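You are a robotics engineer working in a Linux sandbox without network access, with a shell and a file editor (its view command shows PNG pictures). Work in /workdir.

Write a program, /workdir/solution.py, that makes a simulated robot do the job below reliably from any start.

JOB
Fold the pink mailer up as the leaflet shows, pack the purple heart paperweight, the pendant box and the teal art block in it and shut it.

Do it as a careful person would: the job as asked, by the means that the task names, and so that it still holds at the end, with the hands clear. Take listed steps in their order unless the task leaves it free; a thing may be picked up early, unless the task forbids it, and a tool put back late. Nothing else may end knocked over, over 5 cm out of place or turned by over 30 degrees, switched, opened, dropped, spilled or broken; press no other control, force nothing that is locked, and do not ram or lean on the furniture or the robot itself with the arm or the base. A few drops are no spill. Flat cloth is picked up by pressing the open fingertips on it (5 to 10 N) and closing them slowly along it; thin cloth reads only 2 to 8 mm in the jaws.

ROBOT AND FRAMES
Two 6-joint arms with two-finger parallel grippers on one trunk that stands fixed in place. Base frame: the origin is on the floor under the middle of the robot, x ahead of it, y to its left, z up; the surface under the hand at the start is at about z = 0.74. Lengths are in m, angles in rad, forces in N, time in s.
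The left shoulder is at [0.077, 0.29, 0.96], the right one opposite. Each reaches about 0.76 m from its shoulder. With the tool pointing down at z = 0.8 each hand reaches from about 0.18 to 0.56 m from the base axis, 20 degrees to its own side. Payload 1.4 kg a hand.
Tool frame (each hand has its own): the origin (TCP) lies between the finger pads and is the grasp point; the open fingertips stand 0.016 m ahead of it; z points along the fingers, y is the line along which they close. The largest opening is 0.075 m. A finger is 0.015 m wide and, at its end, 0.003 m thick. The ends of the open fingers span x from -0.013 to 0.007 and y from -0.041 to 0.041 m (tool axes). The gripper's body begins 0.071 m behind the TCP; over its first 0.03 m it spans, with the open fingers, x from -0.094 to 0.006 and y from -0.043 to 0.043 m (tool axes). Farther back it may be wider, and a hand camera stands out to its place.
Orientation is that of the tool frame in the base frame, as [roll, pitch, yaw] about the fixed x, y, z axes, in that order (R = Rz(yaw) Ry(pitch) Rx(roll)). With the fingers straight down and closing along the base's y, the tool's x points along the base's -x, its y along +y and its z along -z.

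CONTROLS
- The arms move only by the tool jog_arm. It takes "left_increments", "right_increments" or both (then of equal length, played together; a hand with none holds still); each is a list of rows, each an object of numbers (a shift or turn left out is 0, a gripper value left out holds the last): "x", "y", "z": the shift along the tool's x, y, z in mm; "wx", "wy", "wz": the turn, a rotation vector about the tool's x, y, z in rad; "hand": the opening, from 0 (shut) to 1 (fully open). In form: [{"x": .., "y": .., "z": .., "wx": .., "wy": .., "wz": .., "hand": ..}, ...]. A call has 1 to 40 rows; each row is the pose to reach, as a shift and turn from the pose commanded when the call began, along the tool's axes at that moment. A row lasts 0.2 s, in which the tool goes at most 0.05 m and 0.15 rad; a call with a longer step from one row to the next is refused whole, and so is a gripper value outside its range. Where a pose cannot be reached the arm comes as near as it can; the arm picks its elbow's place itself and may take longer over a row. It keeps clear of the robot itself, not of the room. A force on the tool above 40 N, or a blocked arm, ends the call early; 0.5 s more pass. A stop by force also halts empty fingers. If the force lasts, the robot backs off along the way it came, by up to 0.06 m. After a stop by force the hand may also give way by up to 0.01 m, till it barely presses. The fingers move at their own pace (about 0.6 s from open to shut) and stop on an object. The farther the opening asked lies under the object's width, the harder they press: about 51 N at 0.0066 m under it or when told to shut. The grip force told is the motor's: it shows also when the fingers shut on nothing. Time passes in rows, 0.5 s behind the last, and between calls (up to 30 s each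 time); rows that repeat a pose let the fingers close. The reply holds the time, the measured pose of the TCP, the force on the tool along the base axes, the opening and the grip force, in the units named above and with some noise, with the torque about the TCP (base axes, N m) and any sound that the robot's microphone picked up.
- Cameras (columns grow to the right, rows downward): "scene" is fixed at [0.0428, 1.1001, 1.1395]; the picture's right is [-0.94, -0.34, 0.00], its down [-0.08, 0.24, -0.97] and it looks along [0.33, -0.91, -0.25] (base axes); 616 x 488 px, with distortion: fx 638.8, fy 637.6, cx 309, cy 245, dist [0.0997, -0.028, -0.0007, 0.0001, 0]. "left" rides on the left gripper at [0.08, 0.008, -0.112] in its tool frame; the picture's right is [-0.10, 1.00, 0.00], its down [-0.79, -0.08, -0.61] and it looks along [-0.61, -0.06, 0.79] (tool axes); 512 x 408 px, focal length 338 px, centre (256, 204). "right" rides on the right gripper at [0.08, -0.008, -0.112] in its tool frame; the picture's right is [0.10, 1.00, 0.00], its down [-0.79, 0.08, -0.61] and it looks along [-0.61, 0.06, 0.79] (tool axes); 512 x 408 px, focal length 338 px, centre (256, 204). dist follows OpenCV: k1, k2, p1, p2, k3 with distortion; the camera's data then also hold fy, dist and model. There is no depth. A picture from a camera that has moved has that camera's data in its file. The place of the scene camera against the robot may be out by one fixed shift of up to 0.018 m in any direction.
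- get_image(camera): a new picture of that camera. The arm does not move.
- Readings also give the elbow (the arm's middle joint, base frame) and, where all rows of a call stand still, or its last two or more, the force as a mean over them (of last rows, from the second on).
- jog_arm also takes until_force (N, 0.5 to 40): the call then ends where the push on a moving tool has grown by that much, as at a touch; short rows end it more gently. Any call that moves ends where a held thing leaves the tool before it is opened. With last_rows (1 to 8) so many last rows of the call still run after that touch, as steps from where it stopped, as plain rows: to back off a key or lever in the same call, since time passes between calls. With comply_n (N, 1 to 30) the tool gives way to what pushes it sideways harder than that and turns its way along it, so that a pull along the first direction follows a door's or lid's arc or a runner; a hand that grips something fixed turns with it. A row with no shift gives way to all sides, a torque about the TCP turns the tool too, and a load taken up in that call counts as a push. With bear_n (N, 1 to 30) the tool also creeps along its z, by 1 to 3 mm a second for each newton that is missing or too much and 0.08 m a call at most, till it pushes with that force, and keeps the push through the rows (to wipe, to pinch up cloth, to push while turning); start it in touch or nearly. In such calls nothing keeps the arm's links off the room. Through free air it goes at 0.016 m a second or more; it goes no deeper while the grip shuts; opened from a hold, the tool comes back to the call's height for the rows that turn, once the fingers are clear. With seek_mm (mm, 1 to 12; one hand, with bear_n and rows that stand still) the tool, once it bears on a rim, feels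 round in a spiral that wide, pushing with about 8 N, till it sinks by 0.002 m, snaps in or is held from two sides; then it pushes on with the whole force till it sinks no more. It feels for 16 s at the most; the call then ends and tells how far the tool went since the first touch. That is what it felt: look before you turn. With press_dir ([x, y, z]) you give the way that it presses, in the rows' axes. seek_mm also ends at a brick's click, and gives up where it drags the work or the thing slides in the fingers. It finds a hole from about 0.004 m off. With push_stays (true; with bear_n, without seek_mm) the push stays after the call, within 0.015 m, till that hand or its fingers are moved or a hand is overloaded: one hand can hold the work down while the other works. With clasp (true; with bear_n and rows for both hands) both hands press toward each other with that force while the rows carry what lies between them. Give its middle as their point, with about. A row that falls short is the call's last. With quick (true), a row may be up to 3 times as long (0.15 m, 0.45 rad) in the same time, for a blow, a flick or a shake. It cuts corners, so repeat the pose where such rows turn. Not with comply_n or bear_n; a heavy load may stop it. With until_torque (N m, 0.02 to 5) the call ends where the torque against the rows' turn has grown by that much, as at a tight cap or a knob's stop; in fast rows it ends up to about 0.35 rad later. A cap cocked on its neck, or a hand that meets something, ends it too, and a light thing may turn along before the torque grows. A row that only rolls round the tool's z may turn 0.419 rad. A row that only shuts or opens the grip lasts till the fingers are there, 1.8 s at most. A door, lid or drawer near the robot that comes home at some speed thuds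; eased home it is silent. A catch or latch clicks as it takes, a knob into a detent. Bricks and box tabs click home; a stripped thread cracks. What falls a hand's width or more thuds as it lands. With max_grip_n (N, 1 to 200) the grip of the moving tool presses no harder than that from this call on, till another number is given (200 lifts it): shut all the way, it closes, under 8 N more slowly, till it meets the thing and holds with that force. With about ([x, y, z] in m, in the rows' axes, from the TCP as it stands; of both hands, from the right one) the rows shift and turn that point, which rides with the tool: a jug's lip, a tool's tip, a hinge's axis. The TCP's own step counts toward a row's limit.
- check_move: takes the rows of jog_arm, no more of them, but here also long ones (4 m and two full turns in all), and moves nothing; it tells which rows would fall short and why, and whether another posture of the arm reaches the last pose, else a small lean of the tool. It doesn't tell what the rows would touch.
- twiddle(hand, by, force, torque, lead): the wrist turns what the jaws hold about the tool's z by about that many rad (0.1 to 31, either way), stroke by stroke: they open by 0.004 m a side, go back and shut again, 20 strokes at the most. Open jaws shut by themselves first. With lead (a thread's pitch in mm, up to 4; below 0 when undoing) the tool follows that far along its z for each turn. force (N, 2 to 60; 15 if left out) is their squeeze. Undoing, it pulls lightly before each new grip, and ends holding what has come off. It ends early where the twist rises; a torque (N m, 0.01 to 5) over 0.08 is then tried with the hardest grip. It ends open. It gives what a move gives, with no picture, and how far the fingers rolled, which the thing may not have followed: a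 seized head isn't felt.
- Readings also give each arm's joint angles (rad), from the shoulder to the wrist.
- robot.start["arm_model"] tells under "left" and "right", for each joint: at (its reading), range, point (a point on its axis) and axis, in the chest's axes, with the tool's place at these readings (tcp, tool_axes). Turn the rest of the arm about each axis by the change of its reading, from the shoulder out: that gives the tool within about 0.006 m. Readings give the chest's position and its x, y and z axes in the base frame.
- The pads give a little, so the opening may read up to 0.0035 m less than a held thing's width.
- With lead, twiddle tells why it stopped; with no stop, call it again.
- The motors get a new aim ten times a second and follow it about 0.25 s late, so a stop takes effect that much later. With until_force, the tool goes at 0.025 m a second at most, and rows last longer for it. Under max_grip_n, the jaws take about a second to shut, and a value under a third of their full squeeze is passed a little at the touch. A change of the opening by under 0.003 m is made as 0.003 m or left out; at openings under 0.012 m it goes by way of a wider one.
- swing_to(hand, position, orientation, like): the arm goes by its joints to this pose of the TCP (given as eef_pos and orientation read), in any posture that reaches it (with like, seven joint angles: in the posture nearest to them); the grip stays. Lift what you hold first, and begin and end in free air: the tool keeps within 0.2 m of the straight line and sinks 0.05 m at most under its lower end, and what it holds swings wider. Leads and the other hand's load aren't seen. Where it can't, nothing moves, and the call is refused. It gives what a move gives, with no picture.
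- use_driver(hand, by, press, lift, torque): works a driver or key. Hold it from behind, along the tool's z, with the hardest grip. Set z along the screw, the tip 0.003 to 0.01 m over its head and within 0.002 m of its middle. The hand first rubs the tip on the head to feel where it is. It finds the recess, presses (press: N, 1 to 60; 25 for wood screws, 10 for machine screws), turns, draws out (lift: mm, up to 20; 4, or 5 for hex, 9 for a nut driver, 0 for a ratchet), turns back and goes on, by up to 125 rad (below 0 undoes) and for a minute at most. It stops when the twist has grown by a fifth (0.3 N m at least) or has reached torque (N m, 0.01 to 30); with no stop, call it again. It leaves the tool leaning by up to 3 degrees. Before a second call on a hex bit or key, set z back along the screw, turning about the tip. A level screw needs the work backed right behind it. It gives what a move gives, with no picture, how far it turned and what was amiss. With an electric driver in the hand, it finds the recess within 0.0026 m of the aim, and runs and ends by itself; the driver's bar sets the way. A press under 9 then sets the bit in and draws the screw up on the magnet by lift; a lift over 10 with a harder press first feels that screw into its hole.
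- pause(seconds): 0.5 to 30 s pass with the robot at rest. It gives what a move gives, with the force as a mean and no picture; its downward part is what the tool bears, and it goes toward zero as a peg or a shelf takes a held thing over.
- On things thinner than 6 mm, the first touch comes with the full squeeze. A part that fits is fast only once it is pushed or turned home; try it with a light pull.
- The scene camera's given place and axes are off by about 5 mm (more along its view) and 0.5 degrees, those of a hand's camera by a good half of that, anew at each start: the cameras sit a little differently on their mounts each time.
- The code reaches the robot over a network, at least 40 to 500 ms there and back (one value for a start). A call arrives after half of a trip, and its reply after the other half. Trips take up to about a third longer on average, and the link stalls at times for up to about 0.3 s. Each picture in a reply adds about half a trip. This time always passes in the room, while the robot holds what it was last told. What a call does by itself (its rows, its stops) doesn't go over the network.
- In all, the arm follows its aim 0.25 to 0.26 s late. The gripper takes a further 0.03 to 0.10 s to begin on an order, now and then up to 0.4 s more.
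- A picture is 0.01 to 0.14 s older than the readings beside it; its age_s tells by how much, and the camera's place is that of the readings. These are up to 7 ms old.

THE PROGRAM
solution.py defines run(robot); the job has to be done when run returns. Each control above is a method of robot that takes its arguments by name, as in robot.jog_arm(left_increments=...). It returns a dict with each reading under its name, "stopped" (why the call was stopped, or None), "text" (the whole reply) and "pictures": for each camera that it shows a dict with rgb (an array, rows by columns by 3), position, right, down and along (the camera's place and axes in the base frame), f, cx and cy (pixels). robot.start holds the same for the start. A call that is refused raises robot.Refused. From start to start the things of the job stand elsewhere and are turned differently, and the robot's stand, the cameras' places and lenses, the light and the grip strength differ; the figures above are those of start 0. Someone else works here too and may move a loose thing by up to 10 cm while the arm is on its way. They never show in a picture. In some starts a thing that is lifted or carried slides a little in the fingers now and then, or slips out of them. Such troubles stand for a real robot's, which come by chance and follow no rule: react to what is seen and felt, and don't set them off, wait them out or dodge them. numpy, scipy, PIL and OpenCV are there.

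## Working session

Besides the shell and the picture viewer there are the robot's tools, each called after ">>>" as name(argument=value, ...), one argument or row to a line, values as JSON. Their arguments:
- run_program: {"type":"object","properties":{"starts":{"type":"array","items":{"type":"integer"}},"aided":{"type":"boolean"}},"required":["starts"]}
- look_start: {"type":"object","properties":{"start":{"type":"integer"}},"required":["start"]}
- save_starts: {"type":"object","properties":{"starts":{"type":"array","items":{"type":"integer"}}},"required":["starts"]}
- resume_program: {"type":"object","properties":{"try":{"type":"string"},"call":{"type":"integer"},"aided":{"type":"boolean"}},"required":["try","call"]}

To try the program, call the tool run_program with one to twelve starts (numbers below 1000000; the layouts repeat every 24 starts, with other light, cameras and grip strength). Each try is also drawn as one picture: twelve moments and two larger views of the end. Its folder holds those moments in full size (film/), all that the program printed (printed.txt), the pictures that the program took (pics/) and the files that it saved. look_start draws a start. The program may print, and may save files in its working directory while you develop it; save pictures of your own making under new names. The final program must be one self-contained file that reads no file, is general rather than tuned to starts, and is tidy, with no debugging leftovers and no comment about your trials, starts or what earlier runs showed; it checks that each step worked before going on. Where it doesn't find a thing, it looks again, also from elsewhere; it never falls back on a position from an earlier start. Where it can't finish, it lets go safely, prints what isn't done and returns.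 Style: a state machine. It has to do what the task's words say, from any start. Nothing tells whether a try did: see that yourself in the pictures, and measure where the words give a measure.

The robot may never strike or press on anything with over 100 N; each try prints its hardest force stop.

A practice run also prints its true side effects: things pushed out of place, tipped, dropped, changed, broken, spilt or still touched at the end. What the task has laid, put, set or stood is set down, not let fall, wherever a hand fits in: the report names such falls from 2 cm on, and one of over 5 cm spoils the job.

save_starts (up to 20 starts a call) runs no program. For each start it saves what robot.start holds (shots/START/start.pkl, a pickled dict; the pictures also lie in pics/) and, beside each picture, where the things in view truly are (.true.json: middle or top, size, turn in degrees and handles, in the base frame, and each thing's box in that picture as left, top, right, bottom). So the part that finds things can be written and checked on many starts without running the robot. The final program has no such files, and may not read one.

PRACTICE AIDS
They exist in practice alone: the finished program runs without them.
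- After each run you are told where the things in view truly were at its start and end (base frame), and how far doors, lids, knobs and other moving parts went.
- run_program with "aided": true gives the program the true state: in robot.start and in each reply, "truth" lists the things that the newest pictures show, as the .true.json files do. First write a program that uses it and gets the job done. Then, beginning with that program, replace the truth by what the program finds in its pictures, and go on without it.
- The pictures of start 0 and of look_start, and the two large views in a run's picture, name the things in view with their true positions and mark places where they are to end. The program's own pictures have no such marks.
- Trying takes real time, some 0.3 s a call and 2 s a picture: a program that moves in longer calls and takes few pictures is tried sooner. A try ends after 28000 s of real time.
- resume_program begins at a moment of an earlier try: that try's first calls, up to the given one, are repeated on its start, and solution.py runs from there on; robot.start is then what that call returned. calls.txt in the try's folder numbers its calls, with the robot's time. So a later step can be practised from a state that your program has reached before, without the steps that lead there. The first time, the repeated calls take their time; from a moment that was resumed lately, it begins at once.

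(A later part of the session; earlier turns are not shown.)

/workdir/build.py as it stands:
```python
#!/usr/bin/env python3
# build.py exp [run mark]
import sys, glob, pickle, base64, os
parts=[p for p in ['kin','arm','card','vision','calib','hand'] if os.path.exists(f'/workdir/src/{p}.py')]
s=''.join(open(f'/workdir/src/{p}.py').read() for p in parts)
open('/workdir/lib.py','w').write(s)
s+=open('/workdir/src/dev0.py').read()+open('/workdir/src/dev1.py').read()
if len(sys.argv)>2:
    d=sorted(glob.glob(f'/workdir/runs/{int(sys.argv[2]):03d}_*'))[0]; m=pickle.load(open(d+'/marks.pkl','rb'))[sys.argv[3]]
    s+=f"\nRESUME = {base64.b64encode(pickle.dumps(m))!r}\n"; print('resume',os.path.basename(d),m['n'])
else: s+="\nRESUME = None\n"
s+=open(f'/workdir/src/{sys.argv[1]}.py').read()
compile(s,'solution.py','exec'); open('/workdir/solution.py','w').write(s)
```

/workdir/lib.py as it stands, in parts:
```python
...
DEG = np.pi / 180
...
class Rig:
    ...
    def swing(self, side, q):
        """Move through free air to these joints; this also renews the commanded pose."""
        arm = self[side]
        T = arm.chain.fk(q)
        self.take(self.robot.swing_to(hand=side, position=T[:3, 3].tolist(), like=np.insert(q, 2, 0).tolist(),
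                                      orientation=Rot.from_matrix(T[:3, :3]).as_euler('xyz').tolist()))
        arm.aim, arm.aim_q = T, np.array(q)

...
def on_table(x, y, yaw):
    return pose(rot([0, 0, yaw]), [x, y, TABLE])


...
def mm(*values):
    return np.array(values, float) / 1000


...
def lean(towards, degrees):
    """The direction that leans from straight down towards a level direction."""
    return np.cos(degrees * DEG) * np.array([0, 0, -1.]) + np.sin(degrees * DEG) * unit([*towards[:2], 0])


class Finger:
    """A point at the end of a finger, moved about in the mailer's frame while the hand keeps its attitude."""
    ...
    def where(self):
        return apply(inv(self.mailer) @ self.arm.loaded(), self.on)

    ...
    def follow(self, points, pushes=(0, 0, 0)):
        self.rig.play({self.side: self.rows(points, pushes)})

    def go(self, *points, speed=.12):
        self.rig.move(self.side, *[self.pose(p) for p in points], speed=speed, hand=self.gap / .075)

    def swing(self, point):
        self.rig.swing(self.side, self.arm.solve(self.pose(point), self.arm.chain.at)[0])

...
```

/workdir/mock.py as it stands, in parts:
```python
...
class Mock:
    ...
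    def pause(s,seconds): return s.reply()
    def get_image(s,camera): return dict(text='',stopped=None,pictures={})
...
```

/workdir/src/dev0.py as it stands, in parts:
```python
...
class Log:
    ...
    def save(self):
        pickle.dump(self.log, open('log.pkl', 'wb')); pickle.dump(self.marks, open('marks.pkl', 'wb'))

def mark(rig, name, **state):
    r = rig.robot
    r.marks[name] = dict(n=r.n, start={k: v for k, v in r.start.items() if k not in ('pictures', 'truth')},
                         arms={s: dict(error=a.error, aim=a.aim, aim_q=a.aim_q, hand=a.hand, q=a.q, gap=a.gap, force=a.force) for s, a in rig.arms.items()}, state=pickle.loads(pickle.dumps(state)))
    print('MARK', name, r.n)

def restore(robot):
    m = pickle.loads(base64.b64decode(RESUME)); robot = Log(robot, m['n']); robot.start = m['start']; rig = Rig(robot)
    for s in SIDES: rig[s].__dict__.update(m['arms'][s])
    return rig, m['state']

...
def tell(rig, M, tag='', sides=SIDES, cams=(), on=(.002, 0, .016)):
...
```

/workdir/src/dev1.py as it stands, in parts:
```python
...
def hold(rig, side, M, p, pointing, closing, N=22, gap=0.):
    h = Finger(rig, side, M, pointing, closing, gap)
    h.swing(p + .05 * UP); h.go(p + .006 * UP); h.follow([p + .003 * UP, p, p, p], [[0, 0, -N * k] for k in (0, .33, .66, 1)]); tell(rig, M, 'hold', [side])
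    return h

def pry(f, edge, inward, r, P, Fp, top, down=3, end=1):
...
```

```bash
cd /workdir
cat >> src/dev1.py <<'E'

def true_place(rig, guess, off=(.0115, -.003, -.4 * DEG)):
    T = {t['name']: t for t in rig.robot.last.get('truth', [])}
    if 'pink mailer' not in T: return np.array(guess)
    m = T['pink mailer']; yaw = m['yaw'] * DEG
    return np.array([*m['centre'][:2], yaw]) + off

def hook_point(th, L=.0585, deep=.009):
    "tip of an upright shut finger that holds a flap at th: (inward from the crease, up)"
    t = th * DEG; d = np.array([-np.cos(t), np.sin(t)]); n = np.array([-np.sin(t), -np.cos(t)])
    corner = L * d + .0015 * n + [0, .0015]
    a = np.array([corner[0] - .004, max(.004, corner[1] - deep)]); b = (L - deep) * d + .004 * n + [0, .0015]
    u = np.clip((th - 85) / 20, 0, 1)
    return a * (1 - u) + b * u
E
cat > src/e8.py <<'E'

def run(robot):
    rig, st = restore(robot); place = st['place']
    try:
        rig.robot.get_image(camera='scene'); place = true_place(rig, place); print(place * [1e3, 1e3, 1 / DEG])
        M = on_table(*place)
        hold(rig, 'right', M, mm(70, -20, 3), lean(-X, 35), -X, 24); mark(rig, 'hold', place=place)
        f = Finger(rig, 'left', M, [.2, .105, -1], [0, 1, .105], .045, (.0035, -.0225, .016))
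        f.swing(mm(-45, -114, 50))
        pry(f, mm(-45, -110), Y, .058, 7, 2, 30)
        f.go(f.where() + mm(0, -25, 0)); tell(rig, M, 'released', ['left'], ['left'], on=f.on); mark(rig, 'pried', place=place)
        f = Finger(rig, 'left', M, [.2, 0, -1], Y, 0)
        def at(th): p = hook_point(th); return np.array([-.045, -.0515 + p[0], p[1]])
        def normal(th): return np.array([0, np.sin(th * DEG), np.cos(th * DEG)])
        f.go(mm(-45, -125, 20)); f.go(at(10) - .005 * Y, speed=.05); last = 10
        for top, wait in ((60, 0), (90, 0), (90, 15), (120, 0), (150, 0), (172, 0)):
            ths = np.linspace(last, top, int((top - last) / 7) + 2)
            f.follow([at(t) for t in ths] + [at(top)], [2.5 * normal(max(t, 55)) for t in ths] + [2.5 * normal(top)])
            if wait: rig.robot.pause(seconds=wait)
            tell(rig, M, f'top {top} {at(top) * 1e3}', ['left'], ['scene'])
            last = .55 * (top - 11) - 12
            f.follow([at(t) for t in np.linspace(top, last, int((top - last) / 7) + 2)]); tell(rig, M, f'   back {last}', ['left'], ['left'])
        mark(rig, 'front', place=place)
    finally:
        rig.robot.save()
E
./py build.py e8 27 B && ./py mock.py | grep -E '!|Err|Fail'
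```

```text
resume 027_start0 115
```

```bash
cd /workdir && ls && cat src/e8.py
```

```text
build.py
geo.py
lib.py
mock.py
pics
py
runs
shots
show.py
solution.py
src
start0
tmp
tools_log.py
tools_mont.py

def run(robot):
    rig, st = restore(robot); place = st['place']
    try:
        rig.robot.get_image(camera='scene'); place = true_place(rig, place); print(place * [1e3, 1e3, 1 / DEG])
        M = on_table(*place)
        hold(rig, 'right', M, mm(70, -20, 3), lean(-X, 35), -X, 24); mark(rig, 'hold', place=place)
        f = Finger(rig, 'left', M, [.2, .105, -1], [0, 1, .105], .045, (.0035, -.0225, .016))
        f.swing(mm(-45, -114, 50))
        pry(f, mm(-45, -110), Y, .058, 7, 2, 30)
        f.go(f.where() + mm(0, -25, 0)); tell(rig, M, 'released', ['left'], ['left'], on=f.on); mark(rig, 'pried', place=place)
        f = Finger(rig, 'left', M, [.2, 0, -1], Y, 0)
        def at(th): p = hook_point(th); return np.array([-.045, -.0515 + p[0], p[1]])
        def normal(th): return np.array([0, np.sin(th * DEG), np.cos(th * DEG)])
        f.go(mm(-45, -125, 20)); f.go(at(10) - .005 * Y, speed=.05); last = 10
        for top, wait in ((60, 0), (90, 0), (90, 15), (120, 0), (150, 0), (172, 0)):
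            ths = np.linspace(last, top, int((top - last) / 7) + 2)
            f.follow([at(t) for t in ths] + [at(top)], [2.5 * normal(max(t, 55)) for t in ths] + [2.5 * normal(top)])
            if wait: rig.robot.pause(seconds=wait)
            tell(rig, M, f'top {top} {at(top) * 1e3}', ['left'], ['scene'])
            last = .55 * (top - 11) - 12
            f.follow([at(t) for t in np.linspace(top, last, int((top - last) / 7) + 2)]); tell(rig, M, f'   back {last}', ['left'], ['left'])
        mark(rig, 'front', place=place)
    finally:
        rig.robot.save()
```

```bash
cd /workdir && cat src/kin.py src/arm.py src/card.py
```

```text
import numpy as np
import cv2
from scipy.spatial.transform import Rotation as Rot
from scipy.optimize import least_squares
from scipy.ndimage import map_coordinates

DEG = np.pi / 180
SIDES = ('left', 'right')


def unit(v):
    v = np.asarray(v, float)
    return v / np.linalg.norm(v)


def rot(vec):
    return cv2.Rodrigues(np.asarray(vec, float))[0]


def rotvec(R):
    return Rot.from_matrix(R).as_rotvec()


def pose(R=np.eye(3), p=(0, 0, 0)):
    T = np.eye(4)
    T[:3, :3] = R
    T[:3, 3] = p
    return T


def inv(T):
    return pose(T[:3, :3].T, -T[:3, :3].T @ T[:3, 3])


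def apply(T, pts):
    return np.asarray(pts, float) @ T[:3, :3].T + T[:3, 3]


def hinge(point, axis, angle):
    R = rot(np.asarray(axis, float) * angle)
    return pose(R, np.asarray(point, float) - R @ point)


def blend(A, B, s):
    R = A[:3, :3] @ rot(s * rotvec(A[:3, :3].T @ B[:3, :3]))
    return pose(R, A[:3, 3] + s * (B[:3, 3] - A[:3, 3]))


def read_pose(reply, side):
    R = Rot.from_euler('xyz', reply[side + '_orientation']).as_matrix()
    return pose(R, reply[side + '_eef_pos'])


class Chain:
    """Kinematics of one arm in the base frame."""
    USED = [0, 1, 3, 4, 5, 6]

    def __init__(self, start, side):
        m = start['arm_model'][side]
        chest = pose(np.array(start['chest axes']).T, start['chest position'])
        self.at = np.array(m['at'])[self.USED]
        self.range = np.array(m['range'])[self.USED]
        self.point = apply(chest, np.array(m['point'])[self.USED])
        self.axis = np.array([unit(chest[:3, :3] @ m['axis'][i]) for i in self.USED])
        axes = Rot.from_matrix(np.array(m['tool_axes']).T).as_matrix()
        self.tool = chest @ pose(axes, m['tcp'])

    def frames(self, q):
        """The tool's pose and the joints' points and axes."""
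        T, points, axes = np.eye(4), [], []
        for p, a, d in zip(self.point, self.axis, q - self.at):
            points.append(T[:3, :3] @ p + T[:3, 3])
            axes.append(T[:3, :3] @ a)
            T = T @ hinge(p, a, d)
        return T @ self.tool, np.array(points), np.array(axes)

    def fk(self, q):
        return self.frames(q)[0]

    def jacobian(self, q):
        T, points, axes = self.frames(q)
        return T, np.vstack([np.cross(axes, T[:3, 3] - points).T, axes.T])

    def ik(self, goal, q, shift=0.):
        """Joints nearest to the goal, and what is left of the way (m, rad)."""
        q = np.array(q, float)
        weight = np.array([1, 1, 1, .2, .2, .2])
        for _ in range(40):
            T, J = self.jacobian(q + shift)
            e = np.r_[goal[:3, 3] - T[:3, 3], rotvec(goal[:3, :3] @ T[:3, :3].T)]
            if np.abs(e).max() < 2e-5:
                break
            J = J * weight[:, None]
            step = np.linalg.solve(J.T @ J + 1e-5 * np.eye(6), J.T @ (e * weight))
            new = np.clip(q + step * min(1, .4 / np.abs(step).max()), *self.range.T)
            if np.abs(new - q).max() < 1e-6:
                break
            q = new
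        return q, np.linalg.norm(e[:3]), np.linalg.norm(e[3:])


TABLE = 0.74
DOWN = np.diag([-1., 1., -1.])
MOUNT = {'left': pose(rot([-.49651, -.54713, 1.60107]), [.0801, .0078, -.1115]),
         'right': pose(rot([-.53319, -.48349, 1.41522]), [.0801, -.0078, -.1108])}


class Failure(Exception):
    """A step could not be done."""


class Arm:
    """One arm with the errors of its joints, base and camera mount."""
    SAG = np.array([0, .04, .03, .58, .7, 0]) * DEG
    MASS = np.array([1.25, .85, .46, .35, .55])
    STIFFNESS = np.array([300., 280., 200., 16., 14., 9.])
    SPREAD = np.r_[np.array([.5, .5, .6, 4, 1.8, 1.8]) * DEG,
                   [.7 * DEG, .7 * DEG, .3 * DEG], [.012, .018, .005],
                   [.5 * DEG] * 3, [.0035] * 3]

    def __init__(self, start, side):
        self.side = side
        self.chain = Chain(start, side)
        self.error = np.zeros(18)
        self.q = self.chain.at.copy()
        self.aim_q = self.q.copy()
        self.aim = read_pose(start, side)
        self.hand = 1.
        self.read(start)

    def read(self, reply):
        self.q = self.chain.ik(read_pose(reply, self.side), np.array(reply[self.side + '_joint angles'])[Chain.USED])[0]
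        self.gap = reply[self.side + '_finger_gap']
        self.force = np.array(reply.get(self.side + '_mean force', reply[self.side + '_force']))

    def sag(self, q):
        T, points, axes = self.chain.frames(q)
        centres = np.vstack([(points[1:5] + points[2:]) / 2, apply(T, [-.044, 0, -.095])])
        torque = np.zeros(6)
        for j in range(1, 5):
            lever = self.MASS[j - 1:] @ (centres[j - 1:] - points[j])
            torque[j] = 9.81 * (axes[j, 1] * lever[0] - axes[j, 0] * lever[1])
        return self.SAG * torque

    def base(self, error):
        shoulder = self.chain.point[1]
        R = rot(error[6:9])
        return pose(R, shoulder - R @ shoulder + error[9:12])

    def tool(self, q=None, error=None, sag=None):
        """True pose of the tool at these joint readings."""
        q = self.q if q is None else q
        error = self.error if error is None else error
        sag = self.sag(q) if sag is None else sag
        return self.base(error) @ self.chain.fk(q + error[:6] + sag)

    def mount(self, error=None):
        error = self.error if error is None else error
        return MOUNT[self.side] @ pose(rot(error[12:15]), error[15:18])

    def solve(self, goal, q=None):
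        """Joint readings at which the tool truly has this pose, and by how much (m) it falls short."""
        q = self.aim_q if q is None else q
        shift = self.error[:6] + self.sag(q)
        for _ in range(2):
            q = self.chain.ik(inv(self.base(self.error)) @ goal, q, shift)[0]
            shift = self.error[:6] + self.sag(q)
        got = self.tool(q)
        return q, np.linalg.norm(got[:3, 3] - goal[:3, 3]) + .1 * np.linalg.norm(rotvec(got[:3, :3].T @ goal[:3, :3]))

    def give(self, q, push):
        """How far the joints give way when the fingertips push with this force."""
        T, points, axes = self.chain.frames(q)
        return np.cross(axes, apply(T, [0, 0, .016]) - points) @ push * (1 / self.STIFFNESS + self.SAG)

    def felt(self):
        """The force with which the fingertips push, from how far the joints have given way."""
        A = np.array([self.give(self.q, f) for f in np.eye(3)]).T
        weights = np.array([3, 3, 3, 1, 1, 1.])
        return np.linalg.lstsq(A * weights[:, None], (self.aim_q - self.q) * weights, rcond=None)[0]

    def loaded(self):
        """True pose of the tool, with what the links give under the present push."""
        return self.tool(self.q + (self.q - self.aim_q) * self.SAG * self.STIFFNESS)

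    def target(self):
        """True pose that the arm is commanded to."""
        return self.tool(self.aim_q)


class Rig:
    """Both arms, moved in true poses."""

    def __init__(self, robot):
        self.robot = robot
        self.arms = {side: Arm(robot.start, side) for side in SIDES}
        self.reply = robot.start

    def __getitem__(self, side):
        return self.arms[side]

    def take(self, reply):
        self.reply = reply
        for arm in self.arms.values():
            arm.read(reply)
        return reply

    def swing(self, side, q):
        """Move through free air to these joints; this also renews the commanded pose."""
        arm = self[side]
        T = arm.chain.fk(q)
        self.take(self.robot.swing_to(hand=side, position=T[:3, 3].tolist(), like=np.insert(q, 2, 0).tolist(),
                                      orientation=Rot.from_matrix(T[:3, :3]).as_euler('xyz').tolist()))
        arm.aim, arm.aim_q = T, np.array(q)

    def shortened(self, rows):
        """The same rows, equal in number for both arms, with the long ones cut up."""
        result, last = {side: [] for side in rows}, {side: self[side].aim_q for side in rows}
        for k in range(max(len(steps) for steps in rows.values())):
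            goals = {side: steps[min(k, len(steps) - 1)] for side, steps in rows.items()}
            moves = [inv(self[side].chain.fk(last[side])) @ self[side].chain.fk(q) for side, (q, _) in goals.items()]
            parts = 1 + int(max(max(np.linalg.norm(T[:3, 3]) / .042, np.linalg.norm(rotvec(T[:3, :3])) / .135) for T in moves))
            for side, (q, hand) in goals.items():
                result[side] += [(last[side] + (q - last[side]) * (n + 1) / parts, hand) for n in range(parts)]
                last[side] = q
        return result

    def play(self, rows, **options):
        """Play rows of (joints, opening) for one or both arms; tell why they were stopped, if so."""
        rows = self.shortened(rows)
        for first in range(0, len(next(iter(rows.values()))), 40):
            call, ends = {}, {}
            for side, steps in rows.items():
                arm = self[side]
                back = inv(arm.aim)
                call[side + '_increments'] = []
                for q, hand in steps[first:first + 40]:
                    T = arm.chain.fk(q)
                    step = back @ T
                    values = np.r_[step[:3, 3] * 1000, rotvec(step[:3, :3]), hand]
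                    call[side + '_increments'].append(dict(zip(('x', 'y', 'z', 'wx', 'wy', 'wz', 'hand'), values.tolist())))
                    ends[side] = T, q, hand
            reply = self.take(self.robot.jog_arm(**call, **options))
            short = [line for line in reply['text'].splitlines() if 'out of reach' in line]
            for side, (T, q, hand) in ends.items():
                arm = self[side]
                arm.hand = hand
                arm.aim, arm.aim_q = (arm.chain.fk(arm.q), arm.q) if reply['stopped'] or short else (T, q)
            if short:
                raise Failure(short[0])
            if reply['stopped']:
                return reply['stopped']
        return None

    def rows(self, side, poses, hands=None, pushes=(0, 0, 0)):
        arm = self[side]
        pushes = np.broadcast_to(pushes, (len(poses), 3))
        hands = np.broadcast_to(arm.hand if hands is None else hands, len(poses))
        q, steps = arm.aim_q, []
        for T, hand, push in zip(poses, hands, pushes):
            q, short = arm.solve(T, q)
            if short > .004:
                raise Failure(f'the {side} hand cannot reach {np.round(T[:3, 3], 3)} (short by {short:.3f})')
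            steps.append((q + arm.give(q, push), float(hand)))
        return steps

    def line(self, side, goals, speed, start=None):
        """Poses, one for each row, along straight lines through the goals."""
        poses = []
        A = self[side].target() if start is None else start
        for B in goals:
            way = max(np.linalg.norm(B[:3, 3] - A[:3, 3]) / speed,
                      np.linalg.norm(rotvec(A[:3, :3].T @ B[:3, :3])) / min(.65, speed * 10))
            count = max(1, int(np.ceil(way / .2)))
            poses += [blend(A, B, (k + 1) / count) for k in range(count)]
            A = B
        return poses

    def move(self, side, *goals, speed=.12, hand=None, **options):
        return self.play({side: self.rows(side, self.line(side, goals, speed), hand)}, **options)

    def grip(self, side, hand, **options):
        return self.play({side: [(self[side].aim_q, hand)] * 2}, **options)

    def look(self, side):
        return View(self.robot.get_image(camera=side)['pictures'][side], self[side])


# The mailer's frame: origin under the middle of its floor, x along the long side, y towards the lid.
THICK = .003
HALF_X, HALF_Y, WALL = .0882, .0515, .058


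def mirrored(points):
    return [(-x, y) for x, y in reversed(points)]


def build_panels():
    """For each panel: its parent, a point on its crease, the crease's axis and its outline in the flat blank (mm)."""
    def whole(half):
        return half + mirrored(half)

    ear = [(85, 53.8), (126.5, 54.3), (131.3, 58.5), (131, 93.2), (108, 106.5), (85, 107.8)]
    panels = {
        'floor': (None, (0, 0), (1, 0), whole([(88.2, -51.5), (88.2, 51.5)])),
        'front': ('floor', (0, -51.5), (-1, 0), whole([(.1, -99.5), (6.2, -101.5), (9.6, -105.5), (10.5, -110), (85, -110), (85, -51.5)])),
        'back': ('floor', (0, 51.5), (1, 0), whole([(85, 51.5), (85, 109.4)])),
        'lid': ('back', (0, 109.4), (1, 0), whole([(77, 109.4), (77, 208.5)])),
        'tuck': ('lid', (0, 208.5), (1, 0), whole([(73.4, 208.5), (73.3, 243), (71.2, 248.9), (68.2, 253.4), (61.6, 258.8), (56, 261.7)]))}
    for tag, g in (('R', 1), ('L', -1)):
        side = {
            'front ear': ('front', 85, [(x, -y) for x, y in reversed(ear)]),
            'back ear': ('back', 85, ear),
            'outer': ('floor', 88.2, [(88.2, -53.3), (146.4, -53.3), (146.4, 53.3), (88.2, 53.3)]),
            'top': ('outer' + tag, 146.4, [(146.4, -49.2), (153.2, -49.2), (153.2, 49.2), (146.4, 49.2)]),
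            'inner': ('top' + tag, 153.2, [(153.2, -49.2), (210.5, -46.2), (210.5, 46.2), (153.2, 49.2)]),
            'wing': ('lid', 77, [(77, 111.5), (88.6, 114), (100.3, 121.3), (110.5, 131.7), (119.3, 143.5), (125.6, 154.7), (125.5, 186.7), (77, 203.5)])}
        for name, (parent, x, outline) in side.items():
            panels[name + tag] = (parent, (g * x, 0), (0, -g), outline if g > 0 else mirrored(outline))
    return {name: (parent, np.array([*point, 1.5]) / 1000, np.array([*axis, 0.]), np.array(outline) / 1000)
            for name, (parent, point, axis, outline) in panels.items()}


PANELS = build_panels()


def panel_poses(angles):
    """Where each panel of the flat blank has gone, in the mailer's frame (angles in degrees)."""
    poses = {None: np.eye(4)}
    for name, (parent, point, axis, _) in PANELS.items():
        poses[name] = poses[parent] @ hinge(point, axis, angles.get(name, 0.) * DEG)
    return poses


def flat_rim(step=.004):
    """Points on the rim of the flat blank, with their outward normals."""
    outlines = [panel[3].astype('f4') for panel in PANELS.values()]
    points, normals = [], []
    for outline in outlines:
        for a, b in zip(outline, np.roll(outline, -1, 0)):
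            count = int(np.linalg.norm(b - a) / step + .5)
            normal = unit([b[1] - a[1], a[0] - b[0]])
            for p in a + (np.arange(count)[:, None] + .5) / max(count, 1) * (b - a):
                probe = tuple((p + .004 * normal).tolist())
                if all(cv2.pointPolygonTest(o, probe, True) < -.002 for o in outlines):
                    points.append([*p, THICK])
                    normals.append([*normal, 0])
    return np.array(points), np.array(normals)


RIM, RIM_NORMAL = flat_rim()


def on_table(x, y, yaw):
    return pose(rot([0, 0, yaw]), [x, y, TABLE])
```

```bash
cd /workdir && cat src/hand.py src/dev0.py src/dev1.py
```

```text
UP = np.array([0, 0, 1.])
X, Y = np.eye(3)[:2]


def mm(*values):
    return np.array(values, float) / 1000


def hand_pose(point, pointing, closing, on=(.002, 0, .016)):
    """Tool pose whose fingers point and close as given, with the tool's point `on` at `point`."""
    z = unit(pointing)
    y = unit(np.asarray(closing, float) - z * (z @ closing))
    R = np.array([np.cross(y, z), y, z]).T
    return pose(R, np.asarray(point) - R @ on)


def lean(towards, degrees):
    """The direction that leans from straight down towards a level direction."""
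    return np.cos(degrees * DEG) * np.array([0, 0, -1.]) + np.sin(degrees * DEG) * unit([*towards[:2], 0])


class Finger:
    """A point at the end of a finger, moved about in the mailer's frame while the hand keeps its attitude."""

    def __init__(self, rig, side, mailer, pointing, closing, gap=0., on=(.003, 0, .016)):
        self.rig, self.side, self.arm, self.mailer = rig, side, rig[side], mailer
        self.pointing, self.closing, self.gap, self.on = pointing, closing, gap, np.array(on)

    def pose(self, point):
        return self.mailer @ hand_pose(point, self.pointing, self.closing, self.on)

    def where(self):
        return apply(inv(self.mailer) @ self.arm.loaded(), self.on)

    def rows(self, points, pushes=(0, 0, 0)):
        return self.rig.rows(self.side, [self.pose(p) for p in points], self.gap / .075, np.asarray(pushes) @ self.mailer[:3, :3].T)

    def follow(self, points, pushes=(0, 0, 0)):
        self.rig.play({self.side: self.rows(points, pushes)})

    def go(self, *points, speed=.12):
        self.rig.move(self.side, *[self.pose(p) for p in points], speed=speed, hand=self.gap / .075)

    def swing(self, point):
        self.rig.swing(self.side, self.arm.solve(self.pose(point), self.arm.chain.at)[0])

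    def push_to(self, point, way, force, across=(0, 0, 0)):
        """Push along a way with more and more force till the finger has come as far as the point."""
        for _ in range(5):
            missing = (point - self.where()) @ way
            if missing < .0007:
                break
            force += missing * 270
            self.follow([point], [way * force + across])
        return force


import pickle, base64
np.set_printoptions(precision=1, suppress=True, linewidth=200)
SHORT = {'front wall': 'F', 'back wall': 'B', 'lid': 'lid', 'tuck flap': 'tuck', 'left front ear': 'feL', 'right front ear': 'feR', 'left back ear': 'beL', 'right back ear': 'beR',
         'left outer wall': 'oL', 'right outer wall': 'oR', 'left wall top': 'tL', 'right wall top': 'tR', 'left inner wall': 'iL', 'right inner wall': 'iR', 'left lid wing': 'wL', 'right lid wing': 'wR'}
class Log:
    def __init__(self, robot, base=0):
        self.r = robot; self.start = robot.start; self.Refused = robot.Refused; self.log = [('start', {}, robot.start)]; self.n = base; self.last = robot.start; self.marks = {}
    def __getattr__(self, name):
        def call(**k):
            self.n += 1
            r = getattr(self.r, name)(**k); self.log.append((name, k, r)); self.last = r; r['n'] = self.n
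            for line in r['text'].split('\n'):
                if 'sound' in line or 'heard' in line: print('   SOUND', self.n, line)
            if r['stopped']: print('   STOP', self.n, r['stopped'])
            return r
        return call
    def save(self):
        pickle.dump(self.log, open('log.pkl', 'wb')); pickle.dump(self.marks, open('marks.pkl', 'wb'))

def mark(rig, name, **state):
    r = rig.robot
    r.marks[name] = dict(n=r.n, start={k: v for k, v in r.start.items() if k not in ('pictures', 'truth')},
                         arms={s: dict(error=a.error, aim=a.aim, aim_q=a.aim_q, hand=a.hand, q=a.q, gap=a.gap, force=a.force) for s, a in rig.arms.items()}, state=pickle.loads(pickle.dumps(state)))
    print('MARK', name, r.n)

def restore(robot):
    m = pickle.loads(base64.b64decode(RESUME)); robot = Log(robot, m['n']); robot.start = m['start']; rig = Rig(robot)
    for s in SIDES: rig[s].__dict__.update(m['arms'][s])
    return rig, m['state']

def truth(rig):
    T = {t['name']: t for t in rig.robot.last.get('truth', [])}
    a = ' '.join(f"{SHORT[n[12:]]}={t['now']:.0f}" for n, t in sorted(T.items()) if 'now' in t and abs(t['now']) > .6)
    m = T.get('pink mailer')
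    return a + (f" M={[round(v * 1000) for v in m['centre']]},{m['yaw']:.0f},t{m['tilt']:.0f}" if m else '')

def tell(rig, M, tag='', sides=SIDES, cams=(), on=(.002, 0, .016)):
    for c in cams:
        rig.robot.get_image(camera=c); rig.robot.log[-1][1]['tag'] = tag
    s = ''
    for side in sides:
        a = rig[side]; T = inv(M) @ a.loaded(); C = inv(M) @ a.target()
        s += f" {side[0]}:{apply(T, on) * 1e3} d{(apply(T, [0, 0, .016]) - apply(C, [0, 0, .016])) * 1e3} P{M[:3, :3].T @ a.felt()} g{a.gap * 1e3:.1f}"
    print(rig.robot.n, tag, s, truth(rig))

def drag(rig, M, M2, pl, pr, N=9):
    F = {s: (Finger(rig, s, M, M[:3, :3].T @ lean([.6, -g, 0], 12), M[:3, :3].T @ Y), p) for s, g, p in (('left', 1, pl), ('right', -1, pr))}
    for f, p in F.values():
        f.swing(p + .06 * UP); f.go(p + .006 * UP)
    rig.play({s: f.rows([p + .003 * UP, p, p], [[0, 0, 0], [0, 0, -N / 2], [0, 0, -N]]) for s, (f, p) in F.items()})
    rows, push, end = {}, {}, {}
    for s, (f, p) in F.items():
        way = unit(apply(M2, p) - apply(M, p)); push[s] = -N * UP + .65 * N * way
        poses = [pose(p=apply(blend(M, M2, u), p) - apply(M, p)) @ f.pose(p) for u in np.linspace(0, 1, 14)]
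        rows[s] = rig.rows(s, poses, 0., push[s]); end[s] = poses[-1]
    rig.play(rows)
    for k in range(2):
        for s, (f, p) in F.items():
            miss = (apply(end[s], f.on) - apply(rig[s].loaded(), f.on)) * [1, 1, 0]; side = push[s] * [1, 1, 0] + 150 * miss; push[s] = -N * UP + side * min(1, .8 * N / np.linalg.norm(side))
            print('  drag', s, miss * 1e3, push[s])
        rig.play({s: rig.rows(s, [end[s]] * 2, 0., push[s]) for s in SIDES})
    rig.play({s: rig.rows(s, [end[s]] * 2 + rig.line(s, [pose(p=[0, 0, .08]) @ end[s]], .12, end[s])) for s in SIDES})

def park(rig, side):
    rig.swing(side, rig[side].solve(park_pose(side), rig[side].chain.at)[0])

def relook(rig, side, place):
    rig.swing(side, rig[side].solve(viewing_pose(side, [*(place[:2] + [-.12, .03]), TABLE + .3], apply(on_table(*place), [0, .05, 0]), 0), rig[side].chain.at)[0])
    view = rig.look(side)
    if not view: return place
    T = view.camera() @ fit_blank(view, on_table(*find_blank(view)[0]))[0]
    return np.array([T[0, 3], T[1, 3], np.arctan2(T[1, 0], T[0, 0])])

def hold(rig, side, M, p, pointing, closing, N=22, gap=0.):
    h = Finger(rig, side, M, pointing, closing, gap)
    h.swing(p + .05 * UP); h.go(p + .006 * UP); h.follow([p + .003 * UP, p, p, p], [[0, 0, -N * k] for k in (0, .33, .66, 1)]); tell(rig, M, 'hold', [side])
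    return h

def pry(f, edge, inward, r, P, Fp, top, down=3, end=1):
    e = np.array([edge[0], edge[1], 0]); out = e - .004 * inward
    f.go(out + .03 * UP, out + .006 * UP)
    f.follow([out + .003 * UP, out, out], [[0, 0, 0], [0, 0, 0], [0, 0, -6]])
    e[2] = f.where()[2]
    f.follow([e - d * inward for d in (.004, .002, 0, 0, 0)], [-down * UP + P * k * inward for k in (0, .3, .6, 1, 1)])
    tell(f.rig, f.mailer, 'preload', [f.side], on=f.on)
    aa = np.linspace(0, top * DEG, 6)[1:, None]
    t, n = inward * np.cos(aa) - UP * np.sin(aa), inward * np.sin(aa) + UP * np.cos(aa)
    f.follow(e + r * inward - r * t, P * t * np.linspace(1, end, 5)[:, None] + Fp * aa / aa[-1] * n)
    tell(f.rig, f.mailer, 'lifted', [f.side], [f.side], on=f.on)

LONG = {v: k for k, v in SHORT.items()}
def angle(rig, name, default=0.):
    for t in rig.robot.last.get('truth', []):
        if t['name'] == 'pink mailer ' + LONG[name]: return t['now']
    print('   (no truth for', name); return default

def catch(f, edge, inward, P, down=3):
    e = np.array([edge[0], edge[1], 0]); out = e - .004 * inward
    f.go(out + .03 * UP, out + .006 * UP)
    f.follow([out + .003 * UP, out, out], [[0, 0, 0], [0, 0, 0], [0, 0, -6]])
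    e[2] = f.where()[2]
    f.follow([e - d * inward for d in (.004, .002, 0, 0, 0)], [-down * UP + P * k * inward for k in (0, .3, .6, 1, 1)])
    tell(f.rig, f.mailer, 'preload', [f.side], on=f.on)
    return f.where()

def true_place(rig, guess, off=(.0115, -.003, -.4 * DEG)):
    T = {t['name']: t for t in rig.robot.last.get('truth', [])}
    if 'pink mailer' not in T: return np.array(guess)
    m = T['pink mailer']; yaw = m['yaw'] * DEG
    return np.array([*m['centre'][:2], yaw]) + off

def hook_point(th, L=.0585, deep=.009):
    "tip of an upright shut finger that holds a flap at th: (inward from the crease, up)"
    t = th * DEG; d = np.array([-np.cos(t), np.sin(t)]); n = np.array([-np.sin(t), -np.cos(t)])
    corner = L * d + .0015 * n + [0, .0015]
    a = np.array([corner[0] - .004, max(.004, corner[1] - deep)]); b = (L - deep) * d + .004 * n + [0, .0015]
    u = np.clip((th - 85) / 20, 0, 1)
    return a * (1 - u) + b * u
```

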